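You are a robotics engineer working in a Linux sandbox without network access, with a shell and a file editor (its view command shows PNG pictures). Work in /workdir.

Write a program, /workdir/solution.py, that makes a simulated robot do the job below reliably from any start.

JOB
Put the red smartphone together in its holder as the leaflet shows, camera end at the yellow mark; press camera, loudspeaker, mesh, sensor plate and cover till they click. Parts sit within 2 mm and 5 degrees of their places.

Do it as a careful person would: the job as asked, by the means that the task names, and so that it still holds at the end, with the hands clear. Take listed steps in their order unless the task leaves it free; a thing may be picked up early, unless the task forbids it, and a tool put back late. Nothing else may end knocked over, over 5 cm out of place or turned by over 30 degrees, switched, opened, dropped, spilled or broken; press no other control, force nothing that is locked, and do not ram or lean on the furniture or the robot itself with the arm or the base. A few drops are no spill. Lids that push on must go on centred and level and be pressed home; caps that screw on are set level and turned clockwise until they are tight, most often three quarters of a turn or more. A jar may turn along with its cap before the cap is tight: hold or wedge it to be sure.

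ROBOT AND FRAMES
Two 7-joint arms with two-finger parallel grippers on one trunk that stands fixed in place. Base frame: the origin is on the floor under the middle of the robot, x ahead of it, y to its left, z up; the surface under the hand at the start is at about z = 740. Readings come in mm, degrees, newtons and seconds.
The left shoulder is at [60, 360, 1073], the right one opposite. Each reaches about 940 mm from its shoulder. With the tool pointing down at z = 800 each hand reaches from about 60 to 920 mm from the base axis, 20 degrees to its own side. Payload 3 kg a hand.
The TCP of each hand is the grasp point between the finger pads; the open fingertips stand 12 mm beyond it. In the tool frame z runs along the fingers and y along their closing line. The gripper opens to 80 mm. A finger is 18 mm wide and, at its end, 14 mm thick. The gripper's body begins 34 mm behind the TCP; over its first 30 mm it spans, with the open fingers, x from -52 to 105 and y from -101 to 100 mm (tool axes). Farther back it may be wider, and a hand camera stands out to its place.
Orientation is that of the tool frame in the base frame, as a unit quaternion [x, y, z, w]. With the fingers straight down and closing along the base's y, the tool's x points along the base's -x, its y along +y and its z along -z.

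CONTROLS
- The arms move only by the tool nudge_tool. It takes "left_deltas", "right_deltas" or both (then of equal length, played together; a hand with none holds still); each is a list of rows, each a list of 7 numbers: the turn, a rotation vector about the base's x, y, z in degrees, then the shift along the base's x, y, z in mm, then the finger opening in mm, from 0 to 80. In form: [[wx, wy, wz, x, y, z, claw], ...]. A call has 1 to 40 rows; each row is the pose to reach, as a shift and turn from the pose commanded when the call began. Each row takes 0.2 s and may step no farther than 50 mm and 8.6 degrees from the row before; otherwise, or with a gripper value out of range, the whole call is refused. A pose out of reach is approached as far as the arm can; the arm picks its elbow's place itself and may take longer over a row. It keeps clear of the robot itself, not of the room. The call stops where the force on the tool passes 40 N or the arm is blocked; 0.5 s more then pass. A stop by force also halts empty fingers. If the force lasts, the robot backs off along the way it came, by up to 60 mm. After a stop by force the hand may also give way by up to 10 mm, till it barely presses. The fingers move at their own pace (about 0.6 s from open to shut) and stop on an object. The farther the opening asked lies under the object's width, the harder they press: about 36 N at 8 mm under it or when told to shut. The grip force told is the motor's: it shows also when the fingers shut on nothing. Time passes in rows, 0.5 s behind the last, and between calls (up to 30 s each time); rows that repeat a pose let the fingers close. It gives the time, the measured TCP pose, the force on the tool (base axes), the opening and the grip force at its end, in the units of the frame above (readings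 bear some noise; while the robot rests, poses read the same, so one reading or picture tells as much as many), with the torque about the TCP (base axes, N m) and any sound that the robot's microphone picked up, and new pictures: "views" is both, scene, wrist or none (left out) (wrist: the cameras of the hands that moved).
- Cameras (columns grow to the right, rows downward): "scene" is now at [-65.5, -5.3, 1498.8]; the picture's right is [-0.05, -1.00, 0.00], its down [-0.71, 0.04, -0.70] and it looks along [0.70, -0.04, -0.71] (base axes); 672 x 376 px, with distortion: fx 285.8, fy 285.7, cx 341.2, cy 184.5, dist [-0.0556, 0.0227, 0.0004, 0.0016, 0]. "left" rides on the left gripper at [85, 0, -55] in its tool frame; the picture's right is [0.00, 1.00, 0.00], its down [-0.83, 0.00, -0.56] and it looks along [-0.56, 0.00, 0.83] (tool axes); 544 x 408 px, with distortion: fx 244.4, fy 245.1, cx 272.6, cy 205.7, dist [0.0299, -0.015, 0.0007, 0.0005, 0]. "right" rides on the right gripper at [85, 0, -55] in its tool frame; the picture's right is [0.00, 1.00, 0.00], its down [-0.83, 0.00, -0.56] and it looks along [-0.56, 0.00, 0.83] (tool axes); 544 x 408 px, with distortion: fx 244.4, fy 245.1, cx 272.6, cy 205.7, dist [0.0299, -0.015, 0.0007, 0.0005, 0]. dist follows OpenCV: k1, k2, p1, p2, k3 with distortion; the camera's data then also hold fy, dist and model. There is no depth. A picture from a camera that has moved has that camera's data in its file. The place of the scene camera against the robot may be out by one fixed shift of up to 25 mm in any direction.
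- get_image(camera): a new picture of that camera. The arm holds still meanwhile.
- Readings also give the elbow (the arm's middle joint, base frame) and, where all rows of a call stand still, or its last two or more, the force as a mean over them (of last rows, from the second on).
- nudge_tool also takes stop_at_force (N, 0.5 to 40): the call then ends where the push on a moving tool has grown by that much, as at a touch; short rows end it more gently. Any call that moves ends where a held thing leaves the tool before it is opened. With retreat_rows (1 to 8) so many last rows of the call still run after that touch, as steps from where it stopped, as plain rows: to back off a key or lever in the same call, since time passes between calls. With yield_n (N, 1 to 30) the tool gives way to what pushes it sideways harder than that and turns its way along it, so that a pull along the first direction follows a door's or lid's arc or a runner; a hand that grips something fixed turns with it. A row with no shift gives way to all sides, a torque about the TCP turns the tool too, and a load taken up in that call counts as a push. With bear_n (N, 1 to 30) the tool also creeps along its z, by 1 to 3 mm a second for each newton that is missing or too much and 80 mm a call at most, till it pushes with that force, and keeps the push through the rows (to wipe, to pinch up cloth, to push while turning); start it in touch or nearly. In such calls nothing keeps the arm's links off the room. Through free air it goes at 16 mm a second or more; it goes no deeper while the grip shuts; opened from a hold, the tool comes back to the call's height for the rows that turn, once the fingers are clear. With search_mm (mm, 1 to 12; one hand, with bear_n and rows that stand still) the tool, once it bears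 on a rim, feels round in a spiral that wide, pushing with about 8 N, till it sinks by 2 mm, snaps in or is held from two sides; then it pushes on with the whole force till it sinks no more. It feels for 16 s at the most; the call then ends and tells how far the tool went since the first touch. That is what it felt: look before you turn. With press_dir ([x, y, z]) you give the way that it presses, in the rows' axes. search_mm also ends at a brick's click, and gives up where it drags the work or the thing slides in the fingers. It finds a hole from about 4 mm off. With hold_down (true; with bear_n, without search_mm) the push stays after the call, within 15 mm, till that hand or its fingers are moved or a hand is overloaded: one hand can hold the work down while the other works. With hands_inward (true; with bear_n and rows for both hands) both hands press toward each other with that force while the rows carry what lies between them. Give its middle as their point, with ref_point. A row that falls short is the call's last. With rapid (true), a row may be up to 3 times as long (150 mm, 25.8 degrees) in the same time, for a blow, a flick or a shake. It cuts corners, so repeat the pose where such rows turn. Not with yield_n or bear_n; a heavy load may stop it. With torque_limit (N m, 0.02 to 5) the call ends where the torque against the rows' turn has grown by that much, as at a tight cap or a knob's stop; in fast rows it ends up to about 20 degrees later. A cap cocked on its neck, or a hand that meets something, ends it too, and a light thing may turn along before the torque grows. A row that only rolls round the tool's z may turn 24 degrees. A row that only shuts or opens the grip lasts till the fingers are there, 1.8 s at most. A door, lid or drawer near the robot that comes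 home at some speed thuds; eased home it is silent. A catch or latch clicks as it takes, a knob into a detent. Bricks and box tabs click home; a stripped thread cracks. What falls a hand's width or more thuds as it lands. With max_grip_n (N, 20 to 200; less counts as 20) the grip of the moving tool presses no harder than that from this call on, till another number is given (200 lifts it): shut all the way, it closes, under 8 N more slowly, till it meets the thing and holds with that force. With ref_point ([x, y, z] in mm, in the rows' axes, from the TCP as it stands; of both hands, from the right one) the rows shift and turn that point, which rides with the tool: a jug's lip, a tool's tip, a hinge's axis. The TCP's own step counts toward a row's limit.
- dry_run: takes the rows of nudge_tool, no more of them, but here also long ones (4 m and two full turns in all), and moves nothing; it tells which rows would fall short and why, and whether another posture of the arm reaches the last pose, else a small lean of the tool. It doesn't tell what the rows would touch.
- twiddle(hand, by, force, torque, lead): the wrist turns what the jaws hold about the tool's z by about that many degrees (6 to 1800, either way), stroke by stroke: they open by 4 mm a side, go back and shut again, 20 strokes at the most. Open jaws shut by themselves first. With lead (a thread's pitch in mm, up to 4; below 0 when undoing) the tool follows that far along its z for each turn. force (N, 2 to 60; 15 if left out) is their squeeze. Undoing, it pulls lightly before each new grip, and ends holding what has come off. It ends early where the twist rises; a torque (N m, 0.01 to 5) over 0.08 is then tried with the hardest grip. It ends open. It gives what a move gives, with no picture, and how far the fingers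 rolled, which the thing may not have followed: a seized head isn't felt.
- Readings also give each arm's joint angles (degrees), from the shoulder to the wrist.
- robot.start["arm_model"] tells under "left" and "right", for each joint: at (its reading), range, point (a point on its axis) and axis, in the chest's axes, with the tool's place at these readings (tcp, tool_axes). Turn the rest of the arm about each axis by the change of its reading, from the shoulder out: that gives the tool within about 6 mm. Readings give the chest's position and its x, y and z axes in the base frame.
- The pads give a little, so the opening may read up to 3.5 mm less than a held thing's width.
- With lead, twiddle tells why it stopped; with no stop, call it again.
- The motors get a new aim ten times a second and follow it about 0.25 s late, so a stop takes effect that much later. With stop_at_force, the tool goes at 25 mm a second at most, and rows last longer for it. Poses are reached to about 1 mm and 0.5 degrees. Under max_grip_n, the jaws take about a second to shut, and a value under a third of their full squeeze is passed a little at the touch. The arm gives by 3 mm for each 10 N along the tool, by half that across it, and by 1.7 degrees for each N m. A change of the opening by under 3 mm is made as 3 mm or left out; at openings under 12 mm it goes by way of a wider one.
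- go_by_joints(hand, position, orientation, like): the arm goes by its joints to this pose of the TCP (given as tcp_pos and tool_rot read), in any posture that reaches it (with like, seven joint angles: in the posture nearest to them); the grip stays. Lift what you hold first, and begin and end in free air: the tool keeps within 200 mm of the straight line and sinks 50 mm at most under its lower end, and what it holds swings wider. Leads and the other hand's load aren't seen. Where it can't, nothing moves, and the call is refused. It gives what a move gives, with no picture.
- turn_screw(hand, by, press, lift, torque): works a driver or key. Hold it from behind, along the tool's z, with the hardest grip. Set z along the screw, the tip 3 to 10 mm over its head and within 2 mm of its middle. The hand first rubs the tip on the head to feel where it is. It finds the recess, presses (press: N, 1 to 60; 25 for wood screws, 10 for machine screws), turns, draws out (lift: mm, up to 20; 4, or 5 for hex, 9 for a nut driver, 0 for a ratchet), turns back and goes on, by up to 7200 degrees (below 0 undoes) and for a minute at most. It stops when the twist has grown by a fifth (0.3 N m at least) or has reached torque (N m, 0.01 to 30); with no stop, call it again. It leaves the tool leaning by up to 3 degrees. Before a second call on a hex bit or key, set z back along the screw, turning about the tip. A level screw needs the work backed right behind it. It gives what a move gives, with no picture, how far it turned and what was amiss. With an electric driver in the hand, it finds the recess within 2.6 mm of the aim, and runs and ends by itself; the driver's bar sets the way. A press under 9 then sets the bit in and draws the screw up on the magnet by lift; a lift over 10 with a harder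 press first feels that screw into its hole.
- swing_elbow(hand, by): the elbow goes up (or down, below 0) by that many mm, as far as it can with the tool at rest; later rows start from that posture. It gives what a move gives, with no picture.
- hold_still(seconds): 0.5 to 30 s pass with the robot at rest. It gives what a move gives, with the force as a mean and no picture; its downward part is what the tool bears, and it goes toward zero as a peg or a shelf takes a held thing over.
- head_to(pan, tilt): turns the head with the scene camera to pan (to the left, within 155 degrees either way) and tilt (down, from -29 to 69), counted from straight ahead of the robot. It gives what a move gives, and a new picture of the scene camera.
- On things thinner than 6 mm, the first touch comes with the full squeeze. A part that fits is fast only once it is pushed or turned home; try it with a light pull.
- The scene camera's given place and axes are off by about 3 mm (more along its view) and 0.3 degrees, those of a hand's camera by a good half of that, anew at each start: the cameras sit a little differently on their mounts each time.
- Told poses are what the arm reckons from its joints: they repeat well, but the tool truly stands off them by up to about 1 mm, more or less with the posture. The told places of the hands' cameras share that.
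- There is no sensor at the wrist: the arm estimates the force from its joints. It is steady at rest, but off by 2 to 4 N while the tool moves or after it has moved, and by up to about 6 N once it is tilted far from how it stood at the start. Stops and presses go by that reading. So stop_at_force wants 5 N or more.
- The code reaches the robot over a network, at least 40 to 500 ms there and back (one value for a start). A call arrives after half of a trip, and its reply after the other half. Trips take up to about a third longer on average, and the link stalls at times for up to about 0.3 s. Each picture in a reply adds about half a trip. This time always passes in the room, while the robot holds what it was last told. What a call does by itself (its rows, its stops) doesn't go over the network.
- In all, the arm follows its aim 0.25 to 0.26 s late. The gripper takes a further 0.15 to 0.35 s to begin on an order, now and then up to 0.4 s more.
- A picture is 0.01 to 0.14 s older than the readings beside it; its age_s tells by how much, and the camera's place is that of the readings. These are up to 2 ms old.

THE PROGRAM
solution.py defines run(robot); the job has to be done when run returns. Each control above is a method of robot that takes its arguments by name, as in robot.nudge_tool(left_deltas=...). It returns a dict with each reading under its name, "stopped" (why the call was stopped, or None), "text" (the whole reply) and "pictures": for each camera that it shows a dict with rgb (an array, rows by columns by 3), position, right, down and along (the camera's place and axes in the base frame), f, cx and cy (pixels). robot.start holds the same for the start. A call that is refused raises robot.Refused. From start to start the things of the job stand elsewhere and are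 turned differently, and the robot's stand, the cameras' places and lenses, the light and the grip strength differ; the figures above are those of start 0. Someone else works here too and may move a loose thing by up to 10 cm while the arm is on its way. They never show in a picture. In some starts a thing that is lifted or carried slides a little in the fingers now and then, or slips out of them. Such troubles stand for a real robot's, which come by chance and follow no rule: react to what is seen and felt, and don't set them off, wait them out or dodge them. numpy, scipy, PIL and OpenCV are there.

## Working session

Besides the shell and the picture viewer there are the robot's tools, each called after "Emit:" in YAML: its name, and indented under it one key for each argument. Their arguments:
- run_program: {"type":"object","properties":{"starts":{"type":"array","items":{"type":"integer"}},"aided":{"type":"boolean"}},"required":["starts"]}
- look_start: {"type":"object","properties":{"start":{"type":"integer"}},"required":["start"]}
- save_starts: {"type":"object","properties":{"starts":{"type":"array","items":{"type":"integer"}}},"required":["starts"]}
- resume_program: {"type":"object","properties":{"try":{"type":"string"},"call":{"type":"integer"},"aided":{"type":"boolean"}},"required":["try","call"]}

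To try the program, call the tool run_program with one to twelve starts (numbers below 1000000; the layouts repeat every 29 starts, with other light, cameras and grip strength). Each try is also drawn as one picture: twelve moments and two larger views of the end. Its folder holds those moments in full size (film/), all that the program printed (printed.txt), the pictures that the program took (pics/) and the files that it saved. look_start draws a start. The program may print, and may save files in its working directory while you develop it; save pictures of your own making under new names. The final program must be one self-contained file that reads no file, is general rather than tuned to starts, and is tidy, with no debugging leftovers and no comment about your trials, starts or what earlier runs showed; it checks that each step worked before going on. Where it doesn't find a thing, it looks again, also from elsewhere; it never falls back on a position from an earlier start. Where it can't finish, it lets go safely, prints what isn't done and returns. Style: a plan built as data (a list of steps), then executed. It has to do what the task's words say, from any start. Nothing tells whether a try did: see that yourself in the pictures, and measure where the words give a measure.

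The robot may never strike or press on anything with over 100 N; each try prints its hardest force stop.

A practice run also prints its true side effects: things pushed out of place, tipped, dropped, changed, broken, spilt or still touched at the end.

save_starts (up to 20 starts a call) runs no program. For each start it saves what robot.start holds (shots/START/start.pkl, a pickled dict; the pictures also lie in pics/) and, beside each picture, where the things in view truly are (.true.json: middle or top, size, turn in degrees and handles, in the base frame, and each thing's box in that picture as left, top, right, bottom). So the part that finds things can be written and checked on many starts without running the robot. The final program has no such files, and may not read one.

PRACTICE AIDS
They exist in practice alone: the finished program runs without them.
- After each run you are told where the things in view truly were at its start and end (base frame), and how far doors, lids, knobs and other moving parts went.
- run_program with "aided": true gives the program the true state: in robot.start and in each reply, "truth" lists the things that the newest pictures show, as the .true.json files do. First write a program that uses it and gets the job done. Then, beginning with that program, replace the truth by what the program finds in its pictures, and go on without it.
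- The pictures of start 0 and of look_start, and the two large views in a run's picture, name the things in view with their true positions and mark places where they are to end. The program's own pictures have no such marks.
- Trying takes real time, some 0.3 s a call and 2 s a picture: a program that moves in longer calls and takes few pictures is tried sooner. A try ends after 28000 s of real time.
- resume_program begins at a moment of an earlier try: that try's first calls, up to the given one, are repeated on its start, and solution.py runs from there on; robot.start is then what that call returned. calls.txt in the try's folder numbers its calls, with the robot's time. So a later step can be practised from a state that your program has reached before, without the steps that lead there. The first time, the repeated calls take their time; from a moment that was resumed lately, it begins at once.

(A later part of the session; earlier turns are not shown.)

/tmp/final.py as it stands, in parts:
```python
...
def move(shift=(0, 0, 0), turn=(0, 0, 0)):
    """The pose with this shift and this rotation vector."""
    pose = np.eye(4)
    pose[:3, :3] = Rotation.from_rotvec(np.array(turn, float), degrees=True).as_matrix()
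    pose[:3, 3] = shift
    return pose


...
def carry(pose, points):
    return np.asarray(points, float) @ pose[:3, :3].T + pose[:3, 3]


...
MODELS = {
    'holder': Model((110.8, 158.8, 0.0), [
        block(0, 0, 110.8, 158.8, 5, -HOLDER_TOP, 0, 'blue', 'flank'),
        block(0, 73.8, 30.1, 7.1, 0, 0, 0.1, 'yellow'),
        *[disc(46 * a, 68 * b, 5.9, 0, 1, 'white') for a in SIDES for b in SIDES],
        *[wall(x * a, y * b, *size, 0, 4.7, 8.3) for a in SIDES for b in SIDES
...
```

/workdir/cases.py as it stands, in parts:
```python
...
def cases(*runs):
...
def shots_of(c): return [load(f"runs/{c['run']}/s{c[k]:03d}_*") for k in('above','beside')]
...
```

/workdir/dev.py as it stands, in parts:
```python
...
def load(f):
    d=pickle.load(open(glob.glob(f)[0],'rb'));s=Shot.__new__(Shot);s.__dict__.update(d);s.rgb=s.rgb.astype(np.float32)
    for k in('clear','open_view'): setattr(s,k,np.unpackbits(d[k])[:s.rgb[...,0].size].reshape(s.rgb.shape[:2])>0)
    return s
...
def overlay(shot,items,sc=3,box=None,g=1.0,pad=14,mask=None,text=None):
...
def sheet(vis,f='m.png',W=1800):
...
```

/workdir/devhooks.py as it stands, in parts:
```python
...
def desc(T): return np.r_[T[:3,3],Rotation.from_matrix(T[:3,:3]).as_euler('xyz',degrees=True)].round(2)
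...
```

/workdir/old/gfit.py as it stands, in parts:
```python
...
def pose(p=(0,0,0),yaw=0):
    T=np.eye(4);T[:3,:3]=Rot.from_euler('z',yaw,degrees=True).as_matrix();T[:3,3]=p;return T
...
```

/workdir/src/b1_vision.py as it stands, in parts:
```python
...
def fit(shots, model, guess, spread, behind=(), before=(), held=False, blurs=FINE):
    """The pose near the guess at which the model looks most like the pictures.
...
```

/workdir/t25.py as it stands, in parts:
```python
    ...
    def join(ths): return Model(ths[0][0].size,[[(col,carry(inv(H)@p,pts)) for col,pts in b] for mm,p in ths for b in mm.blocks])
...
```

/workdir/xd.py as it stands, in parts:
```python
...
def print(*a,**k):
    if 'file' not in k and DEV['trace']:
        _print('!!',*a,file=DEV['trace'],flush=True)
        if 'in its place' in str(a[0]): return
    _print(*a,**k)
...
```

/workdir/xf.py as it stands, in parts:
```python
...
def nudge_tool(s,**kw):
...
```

```bash
cd /workdir && sed -n 702,1135p runs/037_start143/trace.txt | grep -v "spot\|phone\|sighted\|turned" | sed 's/  */ /g; s/\.0\([],]\)/\1/g; s/\. / /g; s/\.\]/]/g' | cut -c1-140 | head -90; echo ......; sed -n 3255,3277p runs/037_start143/trace.txt | grep -v "spot\|phone\|sighted\|turned" | cut -c1-150
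```

```text
!! loudspeaker: in its place
#224 ===== mesh real 435
#224 lead [ 583.97 -149.9 750 0 0 87.58] 0
#225 [s090] ([583, -152, 751], -92, 0, [750, 753])
#225 above right 0 [ 583.24 -151.95 750 0.14 0.05 -92.38] 0.92
#226 [s091] ([583, -152, 751], -92, 0, [750, 753])
#226 both 0 [ 583.74 -152.72 752.02 8.33 -1.75 -92.76] 0.74 lift [0.3 0.42]
#228 at grip right [ -3 0 1.2 0 0 180 ] 0 20 0 [ 0.4 0.07 -0.28 -0.32 -0.17 -0.04]
#229 gap 1.9
#229 [s092] ([585, -152, 753], -93, 88, [749, 757])
#229 true-held [ 0.4 -0.25 -2.01] tilt 88 exp 0.2
#229 held [-0.03 -0.11 -0.03 0 -1.92 -0 ] -0.48
#231 [s093] ([694, -43, 766], -90, 88, [763, 770])
#231 true-held [ 0.03 -0.04 -2.32] tilt 88 exp 0.2
#231 held [-0.06 0.01 0.07 0 -3.4 -0 ] -0.37
#233 DROP at [693.9, -42.1, 774.9]
#233 placed stopped in row 0: the held thing left the tool [ 0.17 -0.28 0.31 0 -0.28 0.34]
#235 lead [694.08 -43.28 760.97 0 0 -90.26] 0
#236 [s094] ([694, -44, 762], -90, 90, [759, 765])
#236 above right None None 0
#237 [s095] ([694, -44, 762], -90, 90, [759, 765])
#238 [s096] ([694, -44, 762], -90, 90, [759, 765])
#239 [s097] ([694, -44, 762], -90, 90, [759, 765])
#240 [s098] ([694, -44, 762], -90, 90, [759, 765])
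#242 [s099] ([694, -44, 762], -90, 90, [759, 765])
#243 [s100] ([694, -44, 762], -90, 90, [759, 765])
#244 [s101] ([694, -44, 762], -90, 90, [759, 765])
#245 [s102] ([694, -44, 762], -90, 90, [759, 765])
#245 change [689 -34 757] 3.24
#245 change [790 -16 757] 3.21
#245 change [710 -43 757] 3.13
#245 change [ 546 -272 745] 2.91
#245 change [ 549 -123 745] 2.35
#245 change [735 -48 757] 2.13
#245 change [766 -47 757] 2.07
#245 change [796 -42 757] 1.7
#245 change [775 1 757] 1.62
#245 lead [688.89 -33.79 757 0 0 -90.41] 0
#246 [s103] ([694, -44, 762], -90, 90, [759, 765])
#246 above left 180 [692.92 5.5 741.01 6.6 0.96 93.97] 0.18
#246 lead [674.07 -16.09 750 0 0 89.8 ] 0
#247 [s104] ([694, -44, 762], -90, 90, [759, 765])
#247 above left 90 [695.01 -43.8 754.08 3.17 13.31 179.34] 0.32
#247 lead [789.75 -15.58 757 0 0 -90.41] 0
#249 [s105] ([694, -44, 762], -90, 90, [759, 765])
#249 above left 180 [811.93 -69.8 730.61 4.9 -17.98 91.78] 0.09
#249 lead [710.28 -43.42 757 0 0 -90.41] 0
#252 [s106] ([694, -44, 762], -90, 90, [759, 765])
#252 above right 180 [684.18 -55.87 742.96 -6.17 -4.08 -6.18] 0.14
#252 lead [ 546.33 -271.51 745 0 0 -90.41] 0
#253 [s107] ([694, -44, 762], -90, 90, [759, 765])
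#253 above right 90 [ 514.11 -275.66 760 2.22 -4.34 -179.69] 0.32
#253 lead [ 549.45 -123.1 745 0 0 -90.41] 0
#254 [s108] ([694, -44, 762], -90, 90, [759, 765])
#254 above right 90 [ 497.27 -131.2 741.53 14.85 4.2 -153.25] 0.23
#254 lead [734.67 -48.19 757 0 0 -90.41] 0
#255 [s109] ([694, -44, 762], -90, 90, [759, 765])
#255 above right 180 [ 681.6 -53.88 749.17 10.45 -2.03 -177.1 ] 0.15
#255 lead [705.71 -41 750 0 0 90.41] 0
#256 [s110] ([694, -44, 762], -90, 90, [759, 765])
#256 above right 0 [685.1 -56.32 746.6 -26.38 -4.41 89.7 ] 0.19
#256 lead [694.07 -42.83 760.98 0 0 -90.41] 0
#257 [s111] ([694, -44, 762], -90, 90, [759, 765])
#257 above right 180 [720.96 -22.33 757.88 -4.68 -3.97 -1.47] 0.15
#258 [s112] ([694, -44, 762], -90, 90, [759, 765])
#259 [s113] ([694, -44, 762], -90, 90, [759, 765])
#260 [s114] ([694, -44, 762], -90, 90, [759, 765])
#261 [s115] ([694, -44, 762], -90, 90, [759, 765])
#263 [s116] ([694, -44, 762], -90, 90, [759, 765])
#264 [s117] ([694, -44, 762], -90, 90, [759, 765])
#265 [s118] ([694, -44, 762], -90, 90, [759, 765])
#266 [s119] ([694, -44, 762], -90, 90, [759, 765])
#266 change [690 308 745] 8.14
#266 change [637 -0 745] 6.93
#266 change [797 307 745] 6.05
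#266 change [736 11 757] 5.24
#266 change [733 -61 757] 4.55
#266 change [630 279 745] 4.52
#266 change [804 177 745] 3.32
#266 change [700 -30 757] 2.68
#266 change [796 -3 757] 2.66
#266 change [ 615 -234 745] 2.13
#266 lead [689.59 308.07 745 0 0 -90.43] 0
#267 [s120] ([694, -44, 762], -90, 90, [759, 765])
#267 above left 90 [713.67 305.39 749.31 4.46 -13.71 -89.23] 0.61
#269 [s121] ([694, -44, 762], -90, 90, [759, 765])
#269 above left 90 [727.5 293.75 757.65 11.18 13.89 3.38] 0.38
#271 [s122] ([694, -44, 762], -90, 90, [759, 765])
#271 above left 90 [724.95 275.98 776.88 22.83 -11.59 -87.76] 0.56
#272 [s123] ([694, -44, 762], -90, 90, [759, 765])
......
#532   above right 90 [686.01 -52.83 742.54  -1.33  -0.89  -0.96] 0.36
!! mesh: the right arm fell short; trying again
#537 lead [ 713.7  -366.51  749.11   -7.97    0.     -1.31] 0
```

```bash
cd /workdir && sed -n 526,546p runs/037_start143/log.txt | sed 's/  */ /g' | cut -c1-420; sed -n 640,650p runs/037_start143/log.txt | sed 's/  */ /g' | cut -c1-520
```

```text
#526 nudge_tool right t=2185.7 real=1604/4.0 (16, array([ 0. , 0. , 90. , -126.41, -332.04, -3.05, 35.8 ])) {'views': 'wrist'} at [608.6, -374.7, 782.8] F [0.2, -1.2, 1.3] w 36.0 0.1 right joints allow a turn about the tool's z of: [160.0, -160.0]
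#527 nudge_tool right t=2191.9 real=1607/2.5 (22, array([ -0. , 0. , -156.42, 20.7 , -107.11, 2.05, 50. ])) {} at [629.4, -481.9, 784.8] F [-0.5, 0.0, 1.2] w 49.9 0.1 right joints allow a turn about the tool's z of: [20.0, -300.0]
#528 nudge_tool right t=2194.2 real=1609/1.6 (6, array([ 0. , 0. , -23.46, 2.99, -16.08, -1.95, 50. ])) {'views': 'wrist'} at [631.7, -497.6, 782.8] F [-0.8, 0.4, -0.2] w 49.9 0.0 right joints allow a turn about the tool's z of: [30.0, -320.0]
#529 nudge_tool right t=2201.2 real=1616/3.2 (3, array([ 0. , 0. , -2.33, 42.59, -35.96, 0.05, 35.8 ])) {'views': 'wrist'} at [674.9, -533.9, 783.0] F [0.2, -1.3, 1.4] w 38.1 0.1 right joints allow a turn about the tool's z of: [30.0, -320.0]
#530 nudge_tool right t=2206.7 real=1623/2.4 (2, array([ 0. , 0. , -0. , -9.1 , -14.17, -4. , 35.8 ])) {'views': 'wrist'} at [665.8, -547.6, 778.9] F [1.7, 1.8, 0.8] w 35.0 0.0 right joints allow a turn about the tool's z of: [30.0, -320.0]
#531 nudge_tool right t=2213.9 real=1627/3.1 (22, array([ -0. , 0. , 92.22, 17.63, 536.13, 4.03, 80. ])) {'views': 'wrist'} at [683.2, -11.4, 782.8] F [1.0, -1.0, 1.6] w 80.0 0.1 right joints allow a turn about the tool's z of: [50.0, -270.0]
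#532 nudge_tool right t=2221.8 real=1637/3.0 (3, array([ 0. , 0. , 0. , 44.45, -56.98, 0.05, 80. ])) {'views': 'wrist'} at [727.2, -69.4, 783.8] F [0.4, -0.4, 0.7] w 80.0 0.1 right joints allow a turn about the tool's z of: [60.0, -260.0]
#533 nudge_tool right t=2228.3 real=1644/2.6 (2, array([ 0. , 0. , 0. , 21.88, 15.46, -0.2 , 80. ])) {'views': 'wrist'} at [745.1, -56.7, 783.5] F [-1.3, 0.6, 1.5] w 80.0 0.1 right hand out of reach, approached as far as the arm can: row 1 (row 1: joint 1 at its end (1 is at the shoulder); short by 6.0 mm and 0.0 degrees) | right joints allow a turn about the tool's z of: [60.0, -260.0]
#534 nudge_tool right t=2229.7 real=1645/0.8 (2, array([-0.34, 0. , 0.29, 4.33, 3.31, -0.5 , 80. ])) {'views': 'wrist'} at [745.1, -56.6, 783.2] F [1.0, -0.7, 0.9] w 80.0 0.2 right hand out of reach, approached as far as the arm can: row 1 (row 1: joint 1, 2 at its end (1 is at the shoulder); short by 5.0 mm and 0.0 degrees) | right joints allow a turn about the tool's z of: [60.0, -260.0]
#535 nudge_tool right t=2231.0 real=1646/1.1 (2, array([-0.23, 0.23, 0.29, 4.33, 3.21, -0.2 , 80. ])) {'views': 'wrist'} at [745.3, -56.7, 783.2] F [1.1, -0.8, 0.8] w 80.0 0.0 right hand out of reach, approached as far as the arm can: row 1 (row 1: joint 1, 2 at its end (1 is at the shoulder); short by 5.0 mm and 0.0 degrees) | right joints allow a turn about the tool's z of: [60.0, -260.0]
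#536 nudge_tool right t=2233.1 real=1647/1.0 (5, array([ 0., 0., -0., 0., 0., 0., 80.])) {} at [745.3, -56.7, 783.1] F [1.1, -0.8, 0.8] w 80.0 0.1 right joints allow a turn about the tool's z of: [60.0, -260.0]
#537 nudge_tool right t=2234.4 real=1648/0.6 (2, array([ 0., 0., -0., 0., 0., 6., 80.])) {} at [746.0, -57.0, 789.3] F [0.5, -0.8, 0.7] w 80.0 0.1 right joints allow a turn about the tool's z of: [60.0, -260.0]
#538 nudge_tool right t=2239.6 real=1650/2.3 (21, array([ 7.69, 8. , 156.42, -79.58, -265.27, 3.43, 50. ])) {} at [665.8, -321.7, 793.1] F [0.0, 0.6, 0.1] w 49.9 0.0 right joints allow a turn about the tool's z of: [230.0, -90.0]
#539 nudge_tool right t=2241.7 real=1652/1.4 (6, array([ -0.82, 0.8 , 22.39, -11.92, -37.45, -2.66, 50. ])) {'views': 'wrist'} at [654.2, -359.7, 790.0] F [-0.9, 0.7, 0.7] w 49.9 0.1 right joints allow a turn about the tool's z of: [250.0, -70.0]
#540 nudge_tool right t=2251.8 real=1660/3.8 (23, array([ -4.26, -10.65, -156.14, -32.84, 211.26, 94.37, 80. ])) {} at [621.0, -148.6, 884.1] F [0.3, -1.6, -0.2] w 79.7 0.1 right joints allow a turn about the tool's z of: [80.0, -250.0]
#541 nudge_tool right t=2253.4 real=1661/1.1 (4, array([ -1.1 , 0.43, -22.36, -4.43, 30.8 , 13.11, 80. ])) {'views': 'wrist'} at [616.9, -117.7, 897.6] F [0.0, -0.9, 0.4] w 79.7 0.0 right joints allow a turn about the tool's z of: [70.0, -270.0]
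#542 nudge_tool right t=2255.5 real=1662/1.2 (5, array([ -0. , 0. , -0. , -1.29, -139.96, -0.04, 80. ])) {'views': 'wrist'} at [615.7, -257.5, 897.7] F [0.1, -0.3, 1.2] w 79.7 0.1 right joints allow a turn about the tool's z of: [90.0, -260.0]
#543 nudge_tool right t=2257.6 real=1663/1.3 (4, array([ -0. , 0. , -0. , 129.93, -1.16, -0.06, 80. ])) {'views': 'wrist'} at [745.4, -259.1, 897.0] F [0.0, -0.7, 1.5] w 79.7 0.1 right joints allow a turn about the tool's z of: [80.0, -250.0]
#544 nudge_tool right t=2259.9 real=1665/1.2 (5, array([ -0. , 0. , -0. , 1.25, 140.1 , 0.12, 80. ])) {'views': 'wrist'} at [747.2, -118.9, 897.5] F [-0.4, 0.2, -0.3] w 79.7 0.1 right joints allow a turn about the tool's z of: [70.0, -250.0]
#545 nudge_tool right t=2263.2 real=1666/1.5 (11, array([ -0. , 0. , 0.51, -246.82, -320.35, 94.53, 80. ])) {} at [500.1, -438.6, 992.0] F [1.3, 0.4, 0.8] w 79.7 0.1 right joints allow a turn about the tool's z of: [110.0, -250.0]
#546 nudge_tool left t=2267.0 real=1668/1.7 (11, array([ 0. , 0. , -0.51, 118.35, -376.92, -94.46, 80. ])) {'views': 'wrist'} at [618.3, 63.4, 897.9] F [-2.5, -0.6, -0.6] w 80.0 0.0 left joints allow a turn about the tool's z of: [270.0, -80.0]
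#640 nudge_tool right t=2730.8 real=2067/1.0 (4, array([-0. , -0. , 1.25, 0.24, -0.71, -0.03, 32. ])) {} at [672.1, -243.2, 779.3] F [0.1, 0.6, -0.3] w 31.6 0.0 right joints allow a turn about the tool's z of: [150.0, -170.0]
#641 nudge_tool right t=2733.0 real=2068/1.0 (6, array([ -0. , 0. , 0. , 0.08, 0.06, -14.21, 32. ])) {'stop_at_force': 12} at [672.8, -242.8, 764.5] F [0.3, -0.5, -0.2] w 31.6 0.1 right joints allow a turn about the tool's z of: [150.0, -170.0]
#642 nudge_tool right t=2734.5 real=2069/0.5 (3, array([-0. , 0. , 0. , -0.09, -0.04, 0.09, 32. ])) {'stop_at_force': 12} at [672.2, -242.7, 765.3] F [0.3, -0.1, -0.4] w 31.6 0.0 right joints allow a turn about the tool's z of: [150.0, -170.0]
#643 nudge_tool right t=2736.0 real=2070/0.6 (3, array([-0. , 0. , 0. , 0.06, -0.07, -0.11, 32. ])) {'stop_at_force': 12} at [672.3, -242.7, 764.8] F [0.1, 0.2, 0.4] w 31.6 0.2 right joints allow a turn about the tool's z of: [150.0, -170.0]
#644 nudge_tool right t=2738.9 real=2071/1.8 (5, array([-0., 0., 0., 0., 0., 0., 0.])) {'max_grip_n': 20, 'views': 'wrist'} at [672.4, -242.8, 765.0] F [-0.2, 0.8, 0.4] w 17.1 20.3 right joints allow a turn about the tool's z of: [150.0, -170.0]
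#645 nudge_tool right t=2740.7 real=2073/1.2 (3, array([-0., 0., 0., 0., 0., 6., 0.])) {} at [672.3, -242.8, 771.2] F [0.1, 0.9, 0.0] w 17.1 20.3 right joints allow a turn about the tool's z of: [150.0, -170.0]
#646 nudge_tool right t=2744.8 real=2076/3.1 (15, array([ 0.82, -0.03, 4.39, 25.61, 220.67, 5.54, 0. ])) {'views': 'wrist'} at [698.0, -22.4, 776.9] F [0.9, -0.1, 0.7] w 17.1 20.7 right joints allow a turn about the tool's z of: [150.0, -170.0]
#647 nudge_tool right t=2747.1 real=2078/1.4 (3, array([ 0.1 , -0. , -0.18, -0.2 , 0.72, -3.34, 0. ])) {'stop_at_force': 12} at [698.1, -21.1, 773.2] F [-0.5, -1.7, 0.3] w 17.1 20.1 right joints allow a turn about the tool's z of: [150.0, -170.0]
#648 nudge_tool right t=2748.9 real=2079/0.9 (4, array([-0. , 0. , 0. , -0.07, -0.1 , 0.02, 25.1 ])) {'stop_at_force': 12} at [698.0, -21.2, 772.9] F [1.0, 0.8, 0.5] w 24.8 0.0 right joints allow a turn about the tool's z of: [150.0, -170.0]
#649 nudge_tool right t=2751.0 real=2080/1.1 (5, array([ 0. , -0. , -0. , 0. , 0. , 0. , 29.8])) {} at [698.0, -21.2, 772.9] F [0.9, 0.8, 0.5] w 29.8 0.1 right joints allow a turn about the tool's z of: [150.0, -170.0]
#650 nudge_tool right t=2752.3 real=2080/0.6 (2, array([ 0. , -0. , -0. , 0. , 0. , 6.36, 29.8 ])) {} at [698.0, -21.3, 779.3] F [-0.1, 0.2, -0.7] w 29.8 0.0 right joints allow a turn about the tool's z of: [150.0, -170.0]
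```

```bash
cd /workdir && grep -n "2231\.\|2229\.\|2233\." runs/037_start143/calls.txt; grep -c "out of reach" runs/03[4-7]*/log.txt; cat > solution.py <<'E'
import numpy as np
def show(o,w):
    print(w,o['right_tcp_pos'],o['right_joint angles'],o['right_elbow'],o.get('stopped'),'|',' | '.join(l for l in o['text'].split('\n') if l and not l.startswith(('left_','right_','chest','head','time','truth')))[:400])
def run(robot):
    s=robot.start;show(s,'start');print(s['left_joint angles'],s['left_elbow'])
    rows=[[0,0,0,20,20,0,80],[0,0,0,40,40,0,80]]
    print(robot.dry_run(right_deltas=rows)['text'][:600])
    show(robot.swing_elbow(hand='right',by=300),'up')
    print(robot.dry_run(right_deltas=rows)['text'][:600])
    show(robot.nudge_tool(right_deltas=rows),'moved')
    show(robot.swing_elbow(hand='right',by=300),'up')
E
```

```text
534:534 2229.7 s nudge_tool
535:535 2231.0 s nudge_tool
536:536 2233.1 s nudge_tool
runs/034_start100/log.txt:0
runs/034_start101/log.txt:0
runs/034_start102/log.txt:0
runs/034_start104/log.txt:0
runs/035_start107/log.txt:0
runs/035_start108/log.txt:0
runs/035_start112/log.txt:0
runs/035_start115/log.txt:0
runs/037_start135/log.txt:1
runs/037_start143/log.txt:100
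runs/037_start148/log.txt:0
runs/037_start152/log.txt:0
```

Emit:
resume_program:
  try: "037_start143"
  call: 535

```text
start 143: the program ran to its end; ended at 2236 s after 5 calls; force stops 0; side effects: none; picture: runs/038_start143/film.png
truly, at the start (base frame, mm): compact phone frame middle [767.0, 193.0, 752.0], turned -86.0 degrees; earpiece middle [624.0, -234.0, 752.0], turned -90.0 degrees; vibration motor middle [574.0, -232.0, 752.0], turned -96.0 degrees; charging port board middle [676.0, -236.0, 752.0], turned -96.0 degrees; small main board middle [781.0, -241.0, 752.0], turned -91.0 degrees; compact battery middle [769.0, -158.0, 753.0], turned -95.0 degrees; twin camera middle [695.0, -155.0, 753.0], turned -97.0 degrees; loudspeaker middle [639.0, -153.0, 752.0], turned -90.0 degrees; slotted speaker mesh middle [583.0, -150.0, 751.0], turned -93.0 degrees; fingerprint sensor plate middle [728.0, -239.0, 750.0], turned -95.0 degrees; compact back cover middle [603.0, -8.0, 745.0], turned -57.0 degrees; parts mat middle [769.0, 149.0, 745.0], turned -88.0 degrees; new small screen middle [640.0, -370.0, 752.0], turned -90.0 degrees; parts mat middle [677.0, -196.0, 745.0], turned -93.0 degrees; parts mat middle [728.0, -370.0, 745.0], turned -90.0 degrees; keypad middle [712.0, -505.0, 762.0], turned -90.0 degrees
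truly, at the end (base frame, mm): compact phone frame middle [748.0, -30.0, 754.0], turned -90.0 degrees; earpiece middle [800.0, -37.0, 758.0], turned -91.0 degrees; vibration motor middle [800.0, -51.0, 758.0], turned -90.0 degrees; charging port board middle [673.0, -238.0, 752.0], turned -95.0 degrees; small main board middle [779.0, -241.0, 752.0], turned -90.0 degrees; compact battery middle [766.0, -159.0, 753.0], turned -94.0 degrees; twin camera middle [800.0, -16.0, 759.0], turned -89.0 degrees; loudspeaker middle [698.0, -43.0, 758.0], turned -91.0 degrees; slotted speaker mesh middle [694.0, -44.0, 762.0], turned -90.0 degrees; fingerprint sensor plate middle [725.0, -239.0, 750.0], turned -94.0 degrees; compact back cover middle [603.0, -8.0, 745.0], turned -57.0 degrees; parts mat middle [675.0, -198.0, 745.0], turned -92.0 degrees; parts mat middle [769.0, 149.0, 745.0], turned -88.0 degrees; leaflet middle [1008.0, -14.0, 873.0], turned -85.0 degrees; parts mat middle [728.0, -383.0, 745.0], turned -89.0 degrees; new small screen middle [640.0, -384.0, 752.0], turned -89.0 degrees
start [745.3, -56.8, 783.2] [163.5, -98.2, -90.8, 66.8, -97.2, 85.7, 51.5] [382.9, -370.1, 1027.2] None | right hand out of reach, approached as far as the arm can: row 1 (row 1: joint 1, 2 at its end (1 is at the shoulder); short by 5.0 mm and 0.0 degrees) | right joints allow a turn about the tool's z of: [60.0, -260.0]
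[-51.9, -14.5, 41.5, 143.3, 13.1, 48.4, -20.0] [91.0, 311.1, 1394.1]
right hand would fall short: row 1, 2 (row 1: joint 1, 2 at its end (1 is at the shoulder); short by 28.0 mm and 0.0 degrees; another posture of the arm reaches the last pose)
up [745.3, -56.9, 783.1] [163.5, -98.2, -90.8, 66.8, -97.2, 85.7, 51.5] [382.9, -370.1, 1027.2] None | right hand out of reach, approached as far as the arm can: row 1
right hand would fall short: row 1, 2 (row 1: joint 1, 2 at its end (1 is at the shoulder); short by 28.0 mm and 0.0 degrees; another posture of the arm reaches the last pose)
moved [746.0, -56.7, 783.0] [163.7, -98.2, -90.8, 66.4, -97.2, 85.7, 51.3] [383.1, -367.9, 1027.0] None | right hand out of reach, approached as far as the arm can: row 1 (row 1: joint 1, 2 at its end (1 is at the shoulder); short by 28.0 mm and 0.0 degrees) | right joints allow a turn about the tool's z of: [60.0, -260.0]
up [746.1, -56.8, 783.0] [163.7, -98.2, -90.8, 66.5, -97.2, 85.7, 51.3] [383.1, -367.9, 1027.0] None | right hand out of reach, approached as far as the arm can: row 1
```

```bash
cd /workdir && cat > solution.py <<'E'
import numpy as np
def show(o,w):
    print(w,o['time_s'],o['right_tcp_pos'],o['right_tool_rot'],o['right_joint angles'],o['right_elbow'],o.get('stopped'),'|',' | '.join(l for l in o['text'].split('\n') if l and not l.startswith(('left_','right_','chest','head','time','truth')))[:400])
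    return o
def run(robot):
    s=robot.start;show(s,'start');print(s['arm_model']['right']['range'])
    d=np.array([500,-439,992])-s['right_tcp_pos']
    rows=[[0,0,0,*(d*k/14),80] for k in range(1,15)]
    o=show(robot.nudge_tool(right_deltas=np.round(rows,2).tolist()),'moved')
    try: show(robot.go_by_joints(hand='right',position=[500,-439,992],orientation=[0,1,0,0],like=[5.3,2.7,-1.9,120.5,0.1,56.9,3.2]),'joints')
    except robot.Refused as e: print('refused',e)
    show(robot.hold_still(seconds=1),'still')
E
```

```text
(no output)
```

Emit:
resume_program:
  try: "037_start143"
  call: 535

```text
start 143: the program ran to its end; ended at 2241 s after 3 calls; force stops 0; side effects: none; picture: runs/039_start143/film.png
truly, at the start (base frame, mm): compact phone frame middle [767.0, 193.0, 752.0], turned -86.0 degrees; earpiece middle [624.0, -234.0, 752.0], turned -90.0 degrees; vibration motor middle [574.0, -232.0, 752.0], turned -96.0 degrees; charging port board middle [676.0, -236.0, 752.0], turned -96.0 degrees; small main board middle [781.0, -241.0, 752.0], turned -91.0 degrees; compact battery middle [769.0, -158.0, 753.0], turned -95.0 degrees; twin camera middle [695.0, -155.0, 753.0], turned -97.0 degrees; loudspeaker middle [639.0, -153.0, 752.0], turned -90.0 degrees; slotted speaker mesh middle [583.0, -150.0, 751.0], turned -93.0 degrees; fingerprint sensor plate middle [728.0, -239.0, 750.0], turned -95.0 degrees; compact back cover middle [603.0, -8.0, 745.0], turned -57.0 degrees; parts mat middle [769.0, 149.0, 745.0], turned -88.0 degrees; new small screen middle [640.0, -370.0, 752.0], turned -90.0 degrees; parts mat middle [677.0, -196.0, 745.0], turned -93.0 degrees; parts mat middle [728.0, -370.0, 745.0], turned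 -90.0 degrees; keypad middle [712.0, -505.0, 762.0], turned -90.0 degrees
truly, at the end (base frame, mm): compact phone frame middle [748.0, -30.0, 754.0], turned -90.0 degrees; earpiece middle [800.0, -37.0, 758.0], turned -91.0 degrees; vibration motor middle [800.0, -51.0, 758.0], turned -90.0 degrees; charging port board middle [673.0, -238.0, 752.0], turned -95.0 degrees; small main board middle [779.0, -241.0, 752.0], turned -90.0 degrees; compact battery middle [766.0, -159.0, 753.0], turned -94.0 degrees; twin camera middle [800.0, -16.0, 759.0], turned -89.0 degrees; loudspeaker middle [698.0, -43.0, 758.0], turned -91.0 degrees; slotted speaker mesh middle [694.0, -44.0, 762.0], turned -90.0 degrees; fingerprint sensor plate middle [725.0, -239.0, 750.0], turned -94.0 degrees; compact back cover middle [603.0, -8.0, 745.0], turned -57.0 degrees; new small screen middle [640.0, -384.0, 752.0], turned -89.0 degrees; keypad middle [712.0, -505.0, 762.0], turned -90.0 degrees; parts mat middle [728.0, -383.0, 745.0], turned -89.0 degrees; front cover middle [738.0, -505.0, 760.0], turned -90.0 degrees; cracked small screen middle [764.0, -505.0, 760.0], turned -90.0 degrees
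start 2231.0 [745.3, -56.8, 783.2] [0.007, 1.0, 0.002, 0.002] [163.5, -98.2, -90.8, 66.8, -97.2, 85.7, 51.5] [382.9, -370.1, 1027.2] None | right hand out of reach, approached as far as the arm can: row 1 (row 1: joint 1, 2 at its end (1 is at the shoulder); short by 5.0 mm and 0.0 degrees) | right joints allow a turn about the tool's z of: [60.0, -260.0]
[[-164.0, 164.0], [-99.0, 99.0], [-164.0, 164.0], [6.0, 174.0], [-164.0, 164.0], [-33.0, 179.0], [-209.0, 119.0]]
moved 2234.9 [500.1, -439.0, 992.1] [0.006, 1.0, 0.002, 0.003] [79.4, -77.8, -74.3, 137.3, -70.3, 91.0, 39.4] [82.0, -673.9, 1162.0] None | right joints allow a turn about the tool's z of: [110.0, -250.0]
joints 2238.7 [499.9, -439.0, 992.0] [0.0, 1.0, -0.001, 0.001] [-13.9, -11.0, 3.7, 143.7, 0.9, 47.2, -10.9] [81.1, -360.0, 1399.0] None | 
still 2240.6 [499.9, -439.0, 991.8] [0.0, 1.0, -0.001, 0.001] [-13.8, -11.0, 3.7, 143.8, 0.8, 47.1, -10.8] [81.1, -360.0, 1399.0] None |
```

```bash
cd /workdir && cat src/b1_vision.py | sed -n 1,330p
```

```text
# ---------------------------------------------------------------- pictures

def told_camera(picture):
    axes = np.stack([picture['right'], picture['down'], picture['along']], axis=1)
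    return move(picture['position'], Rotation.from_matrix(axes).as_rotvec(degrees=True))


class Shot:
    """A picture without distortion and its camera's pose; for a hand's camera also the fingers' pose and gap."""

    def __init__(self, picture, camera, tips=None, gap=80.0):
        self.lens = np.array([[picture['f'], 0, picture['cx']],
                              [0, picture.get('fy', picture['f']), picture['cy']], [0, 0, 1]])
        height, width = picture['rgb'].shape[:2]
        maps = cv2.initUndistortRectifyMap(self.lens, np.array(picture.get('dist', np.zeros(5)), float),
                                           None, self.lens, (width, height), cv2.CV_32FC1)
        self.rgb = cv2.remap(picture['rgb'].astype(np.float32), *maps, cv2.INTER_CUBIC,
                             borderMode=cv2.BORDER_REPLICATE)
        self.picture, self.camera, self.tips, self.gap = picture, camera, tips, gap
        inside = (maps[0] > 2) & (maps[0] < width - 3) & (maps[1] > 2) & (maps[1] < height - 3)
        self.open_view = self.clear = inside    # all but the hand, with and without the fingertips
        if tips is None:
            return
        hand = np.zeros(inside.shape, np.uint8)
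        hand[int(self.pixels(carry(tips, [40, 0, 45]))[1]) - 3:] = 1
        for a in SIDES:
            link = [[x, a * (gap / 2 + y), z] for x in (-11, 11) for y, z in ((9, 19), (16, 15), (16, 46), (45, 40))]
            fill_hull(hand, self.pixels(carry(tips, link)))
        self.open_view = inside & (hand == 0)
        for _, points in faces(self, finger_model(gap), tips):
            fill_hull(hand, points)
        self.clear = inside & (grown(hand, 2) == 0)

    def moved(self, by):
        return Shot(self.picture, by @ self.camera, by @ self.tips, self.gap)

    def matrix(self, pose):
        return self.lens @ (inv(self.camera) @ pose)[:3]

    def pixels(self, points):
        image = carry(inv(self.camera), points) @ self.lens.T
        return image[..., :2] / np.maximum(image[..., 2:], 1e-3)

    def from_above(self, centre, size, scale):
        """The level plane through centre, seen from above: picture, what of it is seen, pixel to base xy."""
        half = size / 2 / scale
        to_base = np.array([[1 / scale, 0, centre[0] - half], [0, -1 / scale, centre[1] + half], [0, 0, 1]])
        plane = self.matrix(move((0, 0, centre[2])))[:, [0, 1, 3]] @ to_base
        flags = cv2.INTER_LINEAR | cv2.WARP_INVERSE_MAP
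        seen = cv2.warpPerspective(self.clear.astype(np.float32), plane, (size, size), flags=flags) > 0.99
        columns, rows = np.meshgrid(np.arange(size), np.arange(size))
        seen &= plane[2, 0] * columns + plane[2, 1] * rows + plane[2, 2] > 0
        image = cv2.warpPerspective(self.rgb, plane, (size, size), flags=flags)
        return blurred(image, 0.7), seen, to_base


def fill_hull(mask, points):
    hull = cv2.convexHull(np.clip(points, -3000, 3000).astype(np.float32))
    cv2.fillConvexPoly(mask, np.round(hull).astype(np.int32), 1)


def grown(mask, by):
    return cv2.dilate(mask, cv2.getStructuringElement(cv2.MORPH_ELLIPSE, (2 * by + 1, 2 * by + 1)))


def blurred(image, sigma):
    return cv2.GaussianBlur(image, (0, 0), sigma).reshape(image.shape) if sigma else image


def project_faces(matrix, model):
    """The model's patches in pixels, in drawing order; a marking that faces away shrinks to a point."""
    def project(patches):
        images = [(colour, corners @ matrix[:, :3].T + matrix[:, 3]) for colour, corners in patches]
        return [(colour, np.float32(image[:, :2] / np.maximum(image[:, 2:], 1e-3))) for colour, image in images]

    return project(model.patches) + [(colour, points if cv2.contourArea(points, oriented=True) < 0 else points[:1])
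                                     for colour, points in project(model.markings)]


def faces(shot, model, pose):
    return project_faces(shot.matrix(pose), model)


def draw(patches, box, sharpness=1.25):
    """Each colour's share of each pixel in the box, and the share that no patch covers."""
    left, top, width, height = box
    shares, rest = {}, np.ones((height, width), np.float32)
    for colour, points in reversed(patches):
        share = shares.setdefault(colour, np.zeros_like(rest))
        x0, y0 = np.maximum(np.floor(points.min(axis=0)) - 3, (left, top)).astype(int)
        x1, y1 = np.minimum(np.ceil(points.max(axis=0)) + 4, (left + width, top + height)).astype(int)
        if x0 >= x1 or y0 >= y1:
            continue
        hull = cv2.convexHull(points)[:, 0]
        edges = np.roll(hull, -1, axis=0) - hull
        lengths = np.hypot(*edges.T)
        real = lengths > 0.01
        if real.sum() < 3:
            continue
        normals = np.stack([-edges[real, 1], edges[real, 0]], axis=1) / lengths[real, None]
        by_row = normals[:, 1:] * np.arange(y0, y1, dtype=np.float32) - (normals * hull[real]).sum(1, keepdims=True)
        by_column = normals[:, :1] * np.arange(x0, x1, dtype=np.float32)
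        depth = (by_row[:, :, None] + by_column[:, None, :]).min(axis=0)
        window = np.s_[y0 - top:y1 - top, x0 - left:x1 - left]
        cover = (0.5 + 0.5 * np.tanh(depth * np.float32(sharpness))) * rest[window]
        share[window] += cover
        rest[window] -= cover
    return shares, rest


class Comparison:
    """One picture against the drawing of a thing in front of its scenery."""

    def __init__(self, shot, model, pose, behind, before, held, blur):
        self.shot, self.model, self.blur = shot, model, blur
        region = np.zeros(shot.clear.shape, np.uint8)
        for _, points in faces(shot, model, pose):
            fill_hull(region, points)
        hidden = np.zeros_like(region)
        for other, its_pose in before:
            for _, points in faces(shot, other, its_pose):
                fill_hull(hidden, points)
        region = grown(region, int(4 + 2 * blur)) & (shot.open_view if held else shot.clear) & (1 - grown(hidden, 2))
        self.pixels = int(region.sum())
        if self.pixels < 80:
            return
        self.box = left, top, width, height = cv2.boundingRect(region)
        self.mask = region[top:top + height, left:left + width].astype(np.float32)
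        self.used = self.mask > 0
        self.norms = [blurred(self.mask, s) + 1e-6 for s in (blur, 3 + 2 * blur)]
        self.seen = self.edges(shot.rgb[top:top + height, left:left + width] @ model.tint)
        backdrop, bare = draw([], self.box)
        layers = []
        for other, its_pose in reversed(behind):
            backdrop, rest = draw(faces(shot, other, its_pose), self.box)
            layers += [share * bare for share in backdrop.values() if (share * bare).sum() > 2]
            bare = bare * rest
        self.backdrop = np.stack(layers + [bare], axis=2)

    def edges(self, image):
        """Band-pass within the mask, so that soft shadows count for little."""
        image = image * self.mask[..., None]
        fine = blurred(image, self.blur) / self.norms[0][..., None]
        return (fine - 0.9 * blurred(image, 3 + 2 * self.blur) / self.norms[1][..., None])[self.used].astype(float)

    def layers(self, pose):
        shares, rest = draw(faces(self.shot, self.model, pose), self.box)
        return list(shares), np.concatenate([np.stack(list(shares.values()), axis=2),
                                             self.backdrop * rest[..., None]], axis=2)

    def linearise(self, pose, axes):
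        """Normal equations for a small move along the axes, and how much of the picture the thing explains."""
        names, layers = self.layers(pose)
        basis, own = self.edges(layers), len(names)
        usual = np.array([COLOURS[name] for name in names], float) @ self.model.tint
        rest = np.linalg.pinv(basis[:, own:], 1e-4)
        drawn = basis[:, :own] @ usual
        drawn -= basis[:, own:] @ (rest @ drawn)
        gain = np.clip((drawn * self.seen).sum() / ((drawn ** 2).sum() + 1e-6), 0.4, 3.0)
        misfit = ((self.seen - basis[:, own:] @ (rest @ self.seen) - gain * drawn) ** 2).sum()
        scenery = self.edges(self.backdrop)
        without = ((self.seen - scenery @ (np.linalg.pinv(scenery, 1e-4) @ self.seen)) ** 2).sum()
        pull = np.r_[np.full(own, 0.3 + self.blur), np.full(basis.shape[1] - own, 0.01)]
        wanted = np.vstack([gain * usual, np.full((basis.shape[1] - own, 3), 60.0)])
        weight = np.ones(len(basis))
        for _ in range(3):
            solve = inv(basis.T @ (basis * weight[:, None]) + np.diag(pull))
            colours = solve @ (basis.T @ (self.seen * weight[:, None]) + pull[:, None] * wanted)
            error = self.seen - basis @ colours
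            squares = (error ** 2).mean(axis=1)
            weight = 1 / (1 + squares / ((9 * gain) ** 2 + 4 * self.blur * squares.mean()))
        slopes = []
        for axis in axes:
            step = np.eye(6)[axis] * 0.05
            change = (self.layers(pose @ move(step[:3], step[3:]))[1] - layers) @ colours.astype(np.float32)
            slope = self.edges(change) / 0.05
            slopes.append((slope - basis @ (solve @ (basis.T @ (slope * weight[:, None])))).ravel())
        slopes = np.array(slopes).reshape(len(axes), error.size)
        weighted = slopes * np.repeat(weight, 3) / (20 * gain) ** 2
        return weighted @ slopes.T, weighted @ error.ravel(), misfit, without


Fit = namedtuple('Fit', 'pose score')
ROUGH = (5.0, 4.0, 3.0, 2.0, 1.4, 0.8, 0, 0)
FINE = (2.0, 1.4, 0.8, 0.4, 0, 0)
QUICK = (2.0, 1.0, 0.5, 0)
GRAIN = 60.0                # the contrast of a bare surface, per pixel


def fit(shots, model, guess, spread, behind=(), before=(), held=False, blurs=FINE):
    """The pose near the guess at which the model looks most like the pictures.

    spread tells how far the guess may be off along and about the thing's own axes (0 holds an axis).
    The score is the part of the contrast in the thing's region that the thing explains.
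    """
    spread = np.array(spread, float)
    axes = np.flatnonzero(spread)
    pose, score = guess, 0.0
    for blur in blurs:
        views = [Comparison(shot, model, pose, behind, before, held, blur) for shot in shots]
        terms = [view.linearise(pose, axes) for view in views if view.pixels >= 80]
        if not terms:
            return Fit(guess, 0.0)
        stiffness, force, misfit, without = (sum(term) for term in zip(*terms))
        step = np.zeros(6)
        step[axes] = np.linalg.solve(stiffness + np.diag(spread[axes] ** -2),
                                     force - gap_between(guess, pose)[axes] / spread[axes] ** 2)
        step /= max(1.0, np.abs(step[:3]).max() / (1 + blur), np.abs(step[3:]).max() / 5)
        pose, score = pose @ move(step[:3], step[3:]), 1 - misfit / without
    return Fit(pose, score)


def best_of(shots, model, poses, behind, held=False):
    """The one of these poses that suits the pictures best."""
    return max(poses, key=lambda pose: fit(shots, model, pose, [0] * 6, behind, held=held, blurs=[1.5]).score)


def lengthwise(pose):
    return [pose @ move((0, along, 0)) for along in range(-15, 16, 3)]
```

```bash
cd /workdir && cat > t1.py <<'E'
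from cases import *
C=[c for c in cases('037_start143') if c['part']=='mesh'];c=C[0]
S=shots_of(c);m=MODELS['mesh'];pose=c['seen'][1];above,beside=S
top=carry(pose,(0,0,m.size[2]));ray=top-above.camera[:3,3]
for h in np.arange(746,755,.5):
    p=move(ray/ray[2]*(h-pose[2,3]))@pose
    print(h,round(fit([beside],m,p,[0,0,0,0,0,0.01],blurs=(0.8,)).score,2),end=' | ')
    r=fit(S,m,p,[2,2,2,8,8,5]);print(desc(r.pose),round(r.score,2))
sheet([overlay(s,[(m,p)],sc=6) for p in(pose,c['pose']) for s in S]+[overlay(load('runs/037_start143/s092*'),[(m,c['pose'])],sc=5)])
E
python t1.py
```

```text
746.0 0.34 | [ 583.94 -151.75  750.16    8.93    5.19  -93.06] 0.56
746.5 0.36 | [ 583.97 -152.04  750.81    9.94    3.78  -93.04] 0.56
747.0 0.39 | [ 583.98 -152.49  751.66   11.58    0.5   -92.95] 0.63
747.5 0.42 | [ 584.01 -152.46  751.61   12.39    0.76  -92.96] 0.62
748.0 0.45 | [ 583.88 -152.68  751.97   10.28   -1.17  -92.97] 0.7
748.5 0.48 | [ 583.92 -152.66  751.96   11.63   -1.03  -92.87] 0.69
749.0 0.49 | [ 583.89 -152.69  751.99   11.12   -1.23  -92.85] 0.71
749.5 0.52 | [ 583.9  -152.7   752.01   11.8    -1.32  -92.73] 0.71
750.0 0.55 | [ 583.94 -152.69  752.     12.43   -1.17  -92.7 ] 0.7
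750.5 0.6 | [ 583.92 -152.69  752.01   12.15   -1.22  -92.72] 0.7
751.0 0.65 | [ 583.91 -152.69  752.01   11.93   -1.26  -92.75] 0.7
751.5 0.68 | [ 583.87 -152.72  752.03   11.26   -1.52  -92.73] 0.72
752.0 0.69 | [ 583.86 -152.72  752.03   11.09   -1.54  -92.73] 0.72
752.5 0.66 | [ 583.81 -152.72  752.03   10.29   -1.65  -92.69] 0.73
753.0 0.6 | [ 583.82 -152.72  752.03   10.27   -1.64  -92.7 ] 0.73
753.5 0.53 | [ 583.82 -152.72  752.04   10.49   -1.66  -92.68] 0.73
754.0 0.47 | [ 583.81 -152.72  752.04   10.19   -1.67  -92.66] 0.73
754.5 0.43 | [ 583.82 -152.72  752.04   10.46   -1.67  -92.64] 0.73
```

View /workdir/m.png

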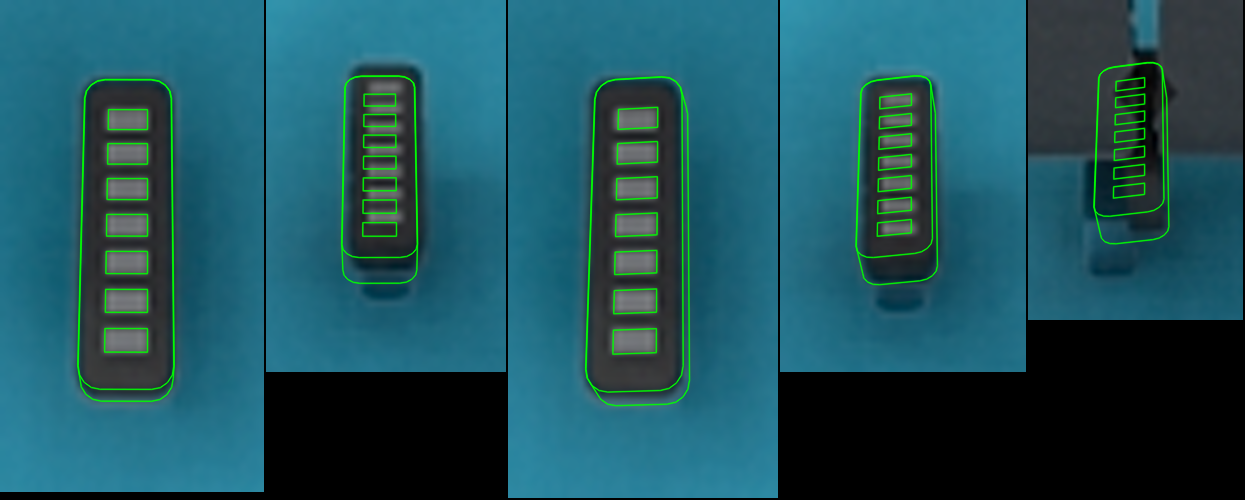

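```bash
cd /workdir && ls -d runs/*/trace.txt | cut -d/ -f2 | tr '\n' ' '; cat > t2.py <<'E'
from cases import *
C=cases('02','03');by={}
for c in C:
    t=c['truth']
    if not t or c['roll'] or t[2]>0 or c['part'] in('cover',): continue
    m=MODELS[c['part']]
    if abs(t[3][0]-750)>0.1: continue
    e=c['pose'][2,3]+m.foot-750
    if np.linalg.norm(c['pose'][:2,3]-t[0][:2])<5: by.setdefault(c['run'],[]).append((c['part'],e))
A={}
for r,v in by.items():
    if r>='030': print(r,' '.join(f'{p[:4]} {e:+.1f}' for p,e in v))
    for p,e in v: A.setdefault(p,[]).append(e)
for p,e in A.items(): print(p,len(e),np.mean(e).round(2),np.std(e).round(2),np.min(e).round(1),np.max(e).round(1))
E
python t2.py; sed -n 224,229p runs/037_start143/log.txt | sed 's/  */ /g' | cut -c1-300
```

```text
012_start0 014_start0 016_start13 016_start2 016_start28 016_start5 019_start13 019_start2 019_start28 019_start5 023_start30 023_start32 026_start17 026_start7 027_start31 027_start34 027_start40 027_start41 027_start44 027_start49 027_start51 027_start57 028_start62 028_start63 028_start71 028_start86 029_start32 029_start37 029_start39 029_start42 029_start43 029_start48 029_start50 029_start54 030_start64 030_start67 030_start72 030_start77 032_start103 032_start107 032_start112 032_start113 032_start114 032_start115 033_start102 033_start105 033_start107 033_start110 034_start100 034_start101 034_start102 034_start104 035_start107 035_start108 035_start112 035_start115 037_start135 037_start143 037_start148 037_start152 030_start64 fram +0.4 came +1.0 earp +0.3 moto -0.0 loud -0.6 mesh +0.4 port +1.0 main +0.5 main -0.3 batt +0.2
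030_start67 fram +0.9 came +0.5 earp +0.2 moto +0.5 loud -0.1 mesh +0.6 mesh +1.0 port +0.8 main +0.7 batt +0.4
030_start72 fram +0.8 came +0.2 earp +0.0 moto -0.2 moto +0.1 loud -0.1 mesh +0.4 port +0.5 main -0.4 batt -1.0
030_start77 fram +0.1 came +0.9 earp +0.1 moto +1.0 loud +0.0 mesh +0.4 port +1.0 main +0.6 batt +0.3
032_start103 fram +0.2 came +0.6 earp +0.4 moto +0.6 loud +1.0 mesh +0.4 port +1.1 main +0.1 batt +0.4
032_start107 fram +0.7 came +0.3 earp -1.7 moto -0.4 loud -0.3 mesh -1.7 port -0.5 main -0.1 batt +0.2
032_start112 fram +0.4 came +1.0 earp +0.6 moto +0.7 loud +0.9 mesh +0.5 port +1.4 main -0.1 batt +0.8
032_start113 fram +0.3 came +0.1 earp +0.0 moto -0.1 loud -0.5 mesh -0.1 port +0.0 main +0.2 batt +0.1
032_start114 fram +0.4 came +0.0 earp +0.9 moto +0.2 loud -0.4 mesh -0.3 port +0.4 main +0.1 batt -0.0
032_start115 fram -0.1 came -0.7 earp -0.1 moto +1.0 loud +0.1 mesh -0.3 port +0.2 main -0.2 batt -0.1
033_start102 fram +0.6 came +0.5 earp +1.6 moto -0.4 loud -0.5 mesh -0.5
033_start105 fram +0.6 came +0.2 earp +0.2 moto +0.1 loud -0.1 mesh +0.1 port +0.7 main +0.6 batt +0.2
033_start107 fram +0.5 came -0.5 earp -0.5 moto +0.5 loud -0.2 mesh -1.7 port +0.3 main -0.2 batt -0.0
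033_start110 fram +1.0 came +0.9 earp +0.3 moto +0.4 loud -0.3 mesh -0.2 port +0.6 main +0.7 batt +0.5
034_start100 fram +0.8 came +1.0 earp +1.8 moto +0.5 loud +0.4 mesh +0.2 port +0.6 main +0.2 batt +0.2
034_start101 fram +1.0 came -0.6 earp -0.5 moto -0.4 loud -0.4 mesh -1.4 port +0.6 main -0.8 batt +0.2
034_start102 fram +0.7 came +0.6 earp -1.1 moto -0.9 loud -1.3 mesh +0.5 port +1.3 main +0.4 batt -0.0
034_start104 fram +0.5 came -0.1 earp -0.2 moto +0.2 loud -0.2 mesh -0.4 port -0.1 main -0.0 batt -0.2
035_start107 fram +0.6 came +1.1 earp -0.9 moto +0.5 loud +0.5 mesh +0.3 mesh -0.3 port -0.3 main -0.7 batt -0.2
035_start108 fram +0.8 came +0.5 earp +0.7 moto +0.2 loud +0.4 mesh +0.1 port +0.8 main +0.2 batt +0.1
035_start112 fram +0.6 came +1.0 earp +0.9 moto +0.9 loud +0.5 mesh +0.8 port +1.2 main +0.4 batt +0.3
035_start115 fram +0.6 came -0.5 earp +0.1 moto +0.0 loud -0.2 mesh -0.5 port +0.0 main -0.3 batt +0.0
037_start135 fram +1.6 came +0.8 earp +0.0 moto -0.1 loud -0.5 mesh -0.8 port -0.6 main -0.4 batt -0.3 batt -0.3
037_start143 fram +0.4 came +1.1 earp +1.6 moto +1.0 loud +0.1 mesh +2.0 port +1.1 main -0.3 batt -0.6
037_start148 fram +0.6 came +1.1 earp -0.1 moto -0.0 loud -0.1 mesh +0.1 port +0.3 main +0.2 batt -0.1
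037_start152 fram +0.8 came +0.5 earp -0.1 moto +0.2 loud -1.1 mesh -0.0 port -0.2 main -0.7 batt -0.7 batt -0.8
frame 49 0.59 0.3 -0.1 1.6
camera 48 0.49 0.49 -0.8 1.1
earpiece 48 0.23 0.63 -1.7 1.8
motor 49 0.19 0.51 -0.9 1.3
loudspeaker 48 -0.22 0.48 -1.3 1.0
mesh 50 0.05 0.67 -1.7 2.0
port board 47 0.48 0.56 -1.0 1.7
main board 51 0.09 0.52 -1.1 1.0
battery 48 0.06 0.46 -1.0 1.0
#224 nudge_tool right t=710.9 real=435/0.6 (3, array([ 0.23, 0.11, 0.27, 0.6 , -0.32, 12.6 , 0. ])) {} at [698.8, -43.9, 785.7] F [1.6, 0.3, -0.1] w 0.0 32.4 right joints allow a turn about the tool's z of: [110.0, -260.0]
#225 nudge_tool right t=714.3 real=436/1.4 (12, array([ 0. , 0. , 87.77, -112.35, -51.8 , 0.3 , 35.8 ])) {'views': 'wrist'} at [586.0, -96.2, 786.4] F [0.4, 0.1, -0.4] w 36.0 0.0 right joints allow a turn about the tool's z of: [220.0, -180.0]
#226 nudge_tool right t=716.3 real=438/0.9 (3, array([ 0. , -0. , -0. , -2.84, -53.67, -7.1 , 35.8 ])) {'views': 'wrist'} at [583.3, -149.2, 779.5] F [1.3, 1.5, -0.5] w 36.0 0.0 right joints allow a turn about the tool's z of: [220.0, -180.0]
#227 nudge_tool right t=719.4 real=439/0.8 (3, array([ 0. , -0. , -0.22, 0.55, -0.7 , -0.12, 20. ])) {} at [584.2, -150.0, 778.4] F [2.1, 1.1, 0.2] w 20.1 0.1 right joints allow a turn about the tool's z of: [220.0, -180.0]
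#228 nudge_tool right t=721.5 real=439/0.6 (6, array([ -0. , -0. , 0. , -0.07, 0.08, -13.63, 20. ])) {'stop_at_force': 12} at [584.0, -150.1, 765.5] F [0.9, -0.6, 0.6] w 20.1 0.0 right joints allow a turn about the tool's z of: [220.0, -180.0]
#229 nudge_tool right t=724.6 real=441/1.5 (5, array([-0., -0., 0., 0., 0., 0., 0.])) {'max_grip_n': 20, 'views': 'wrist'} at [584.9, -149.8, 767.0] F [2.0, 0.7, 2.3] w 1.9 21.8 right joints allow a turn about the tool's z of: [220.0, -180.0]
```

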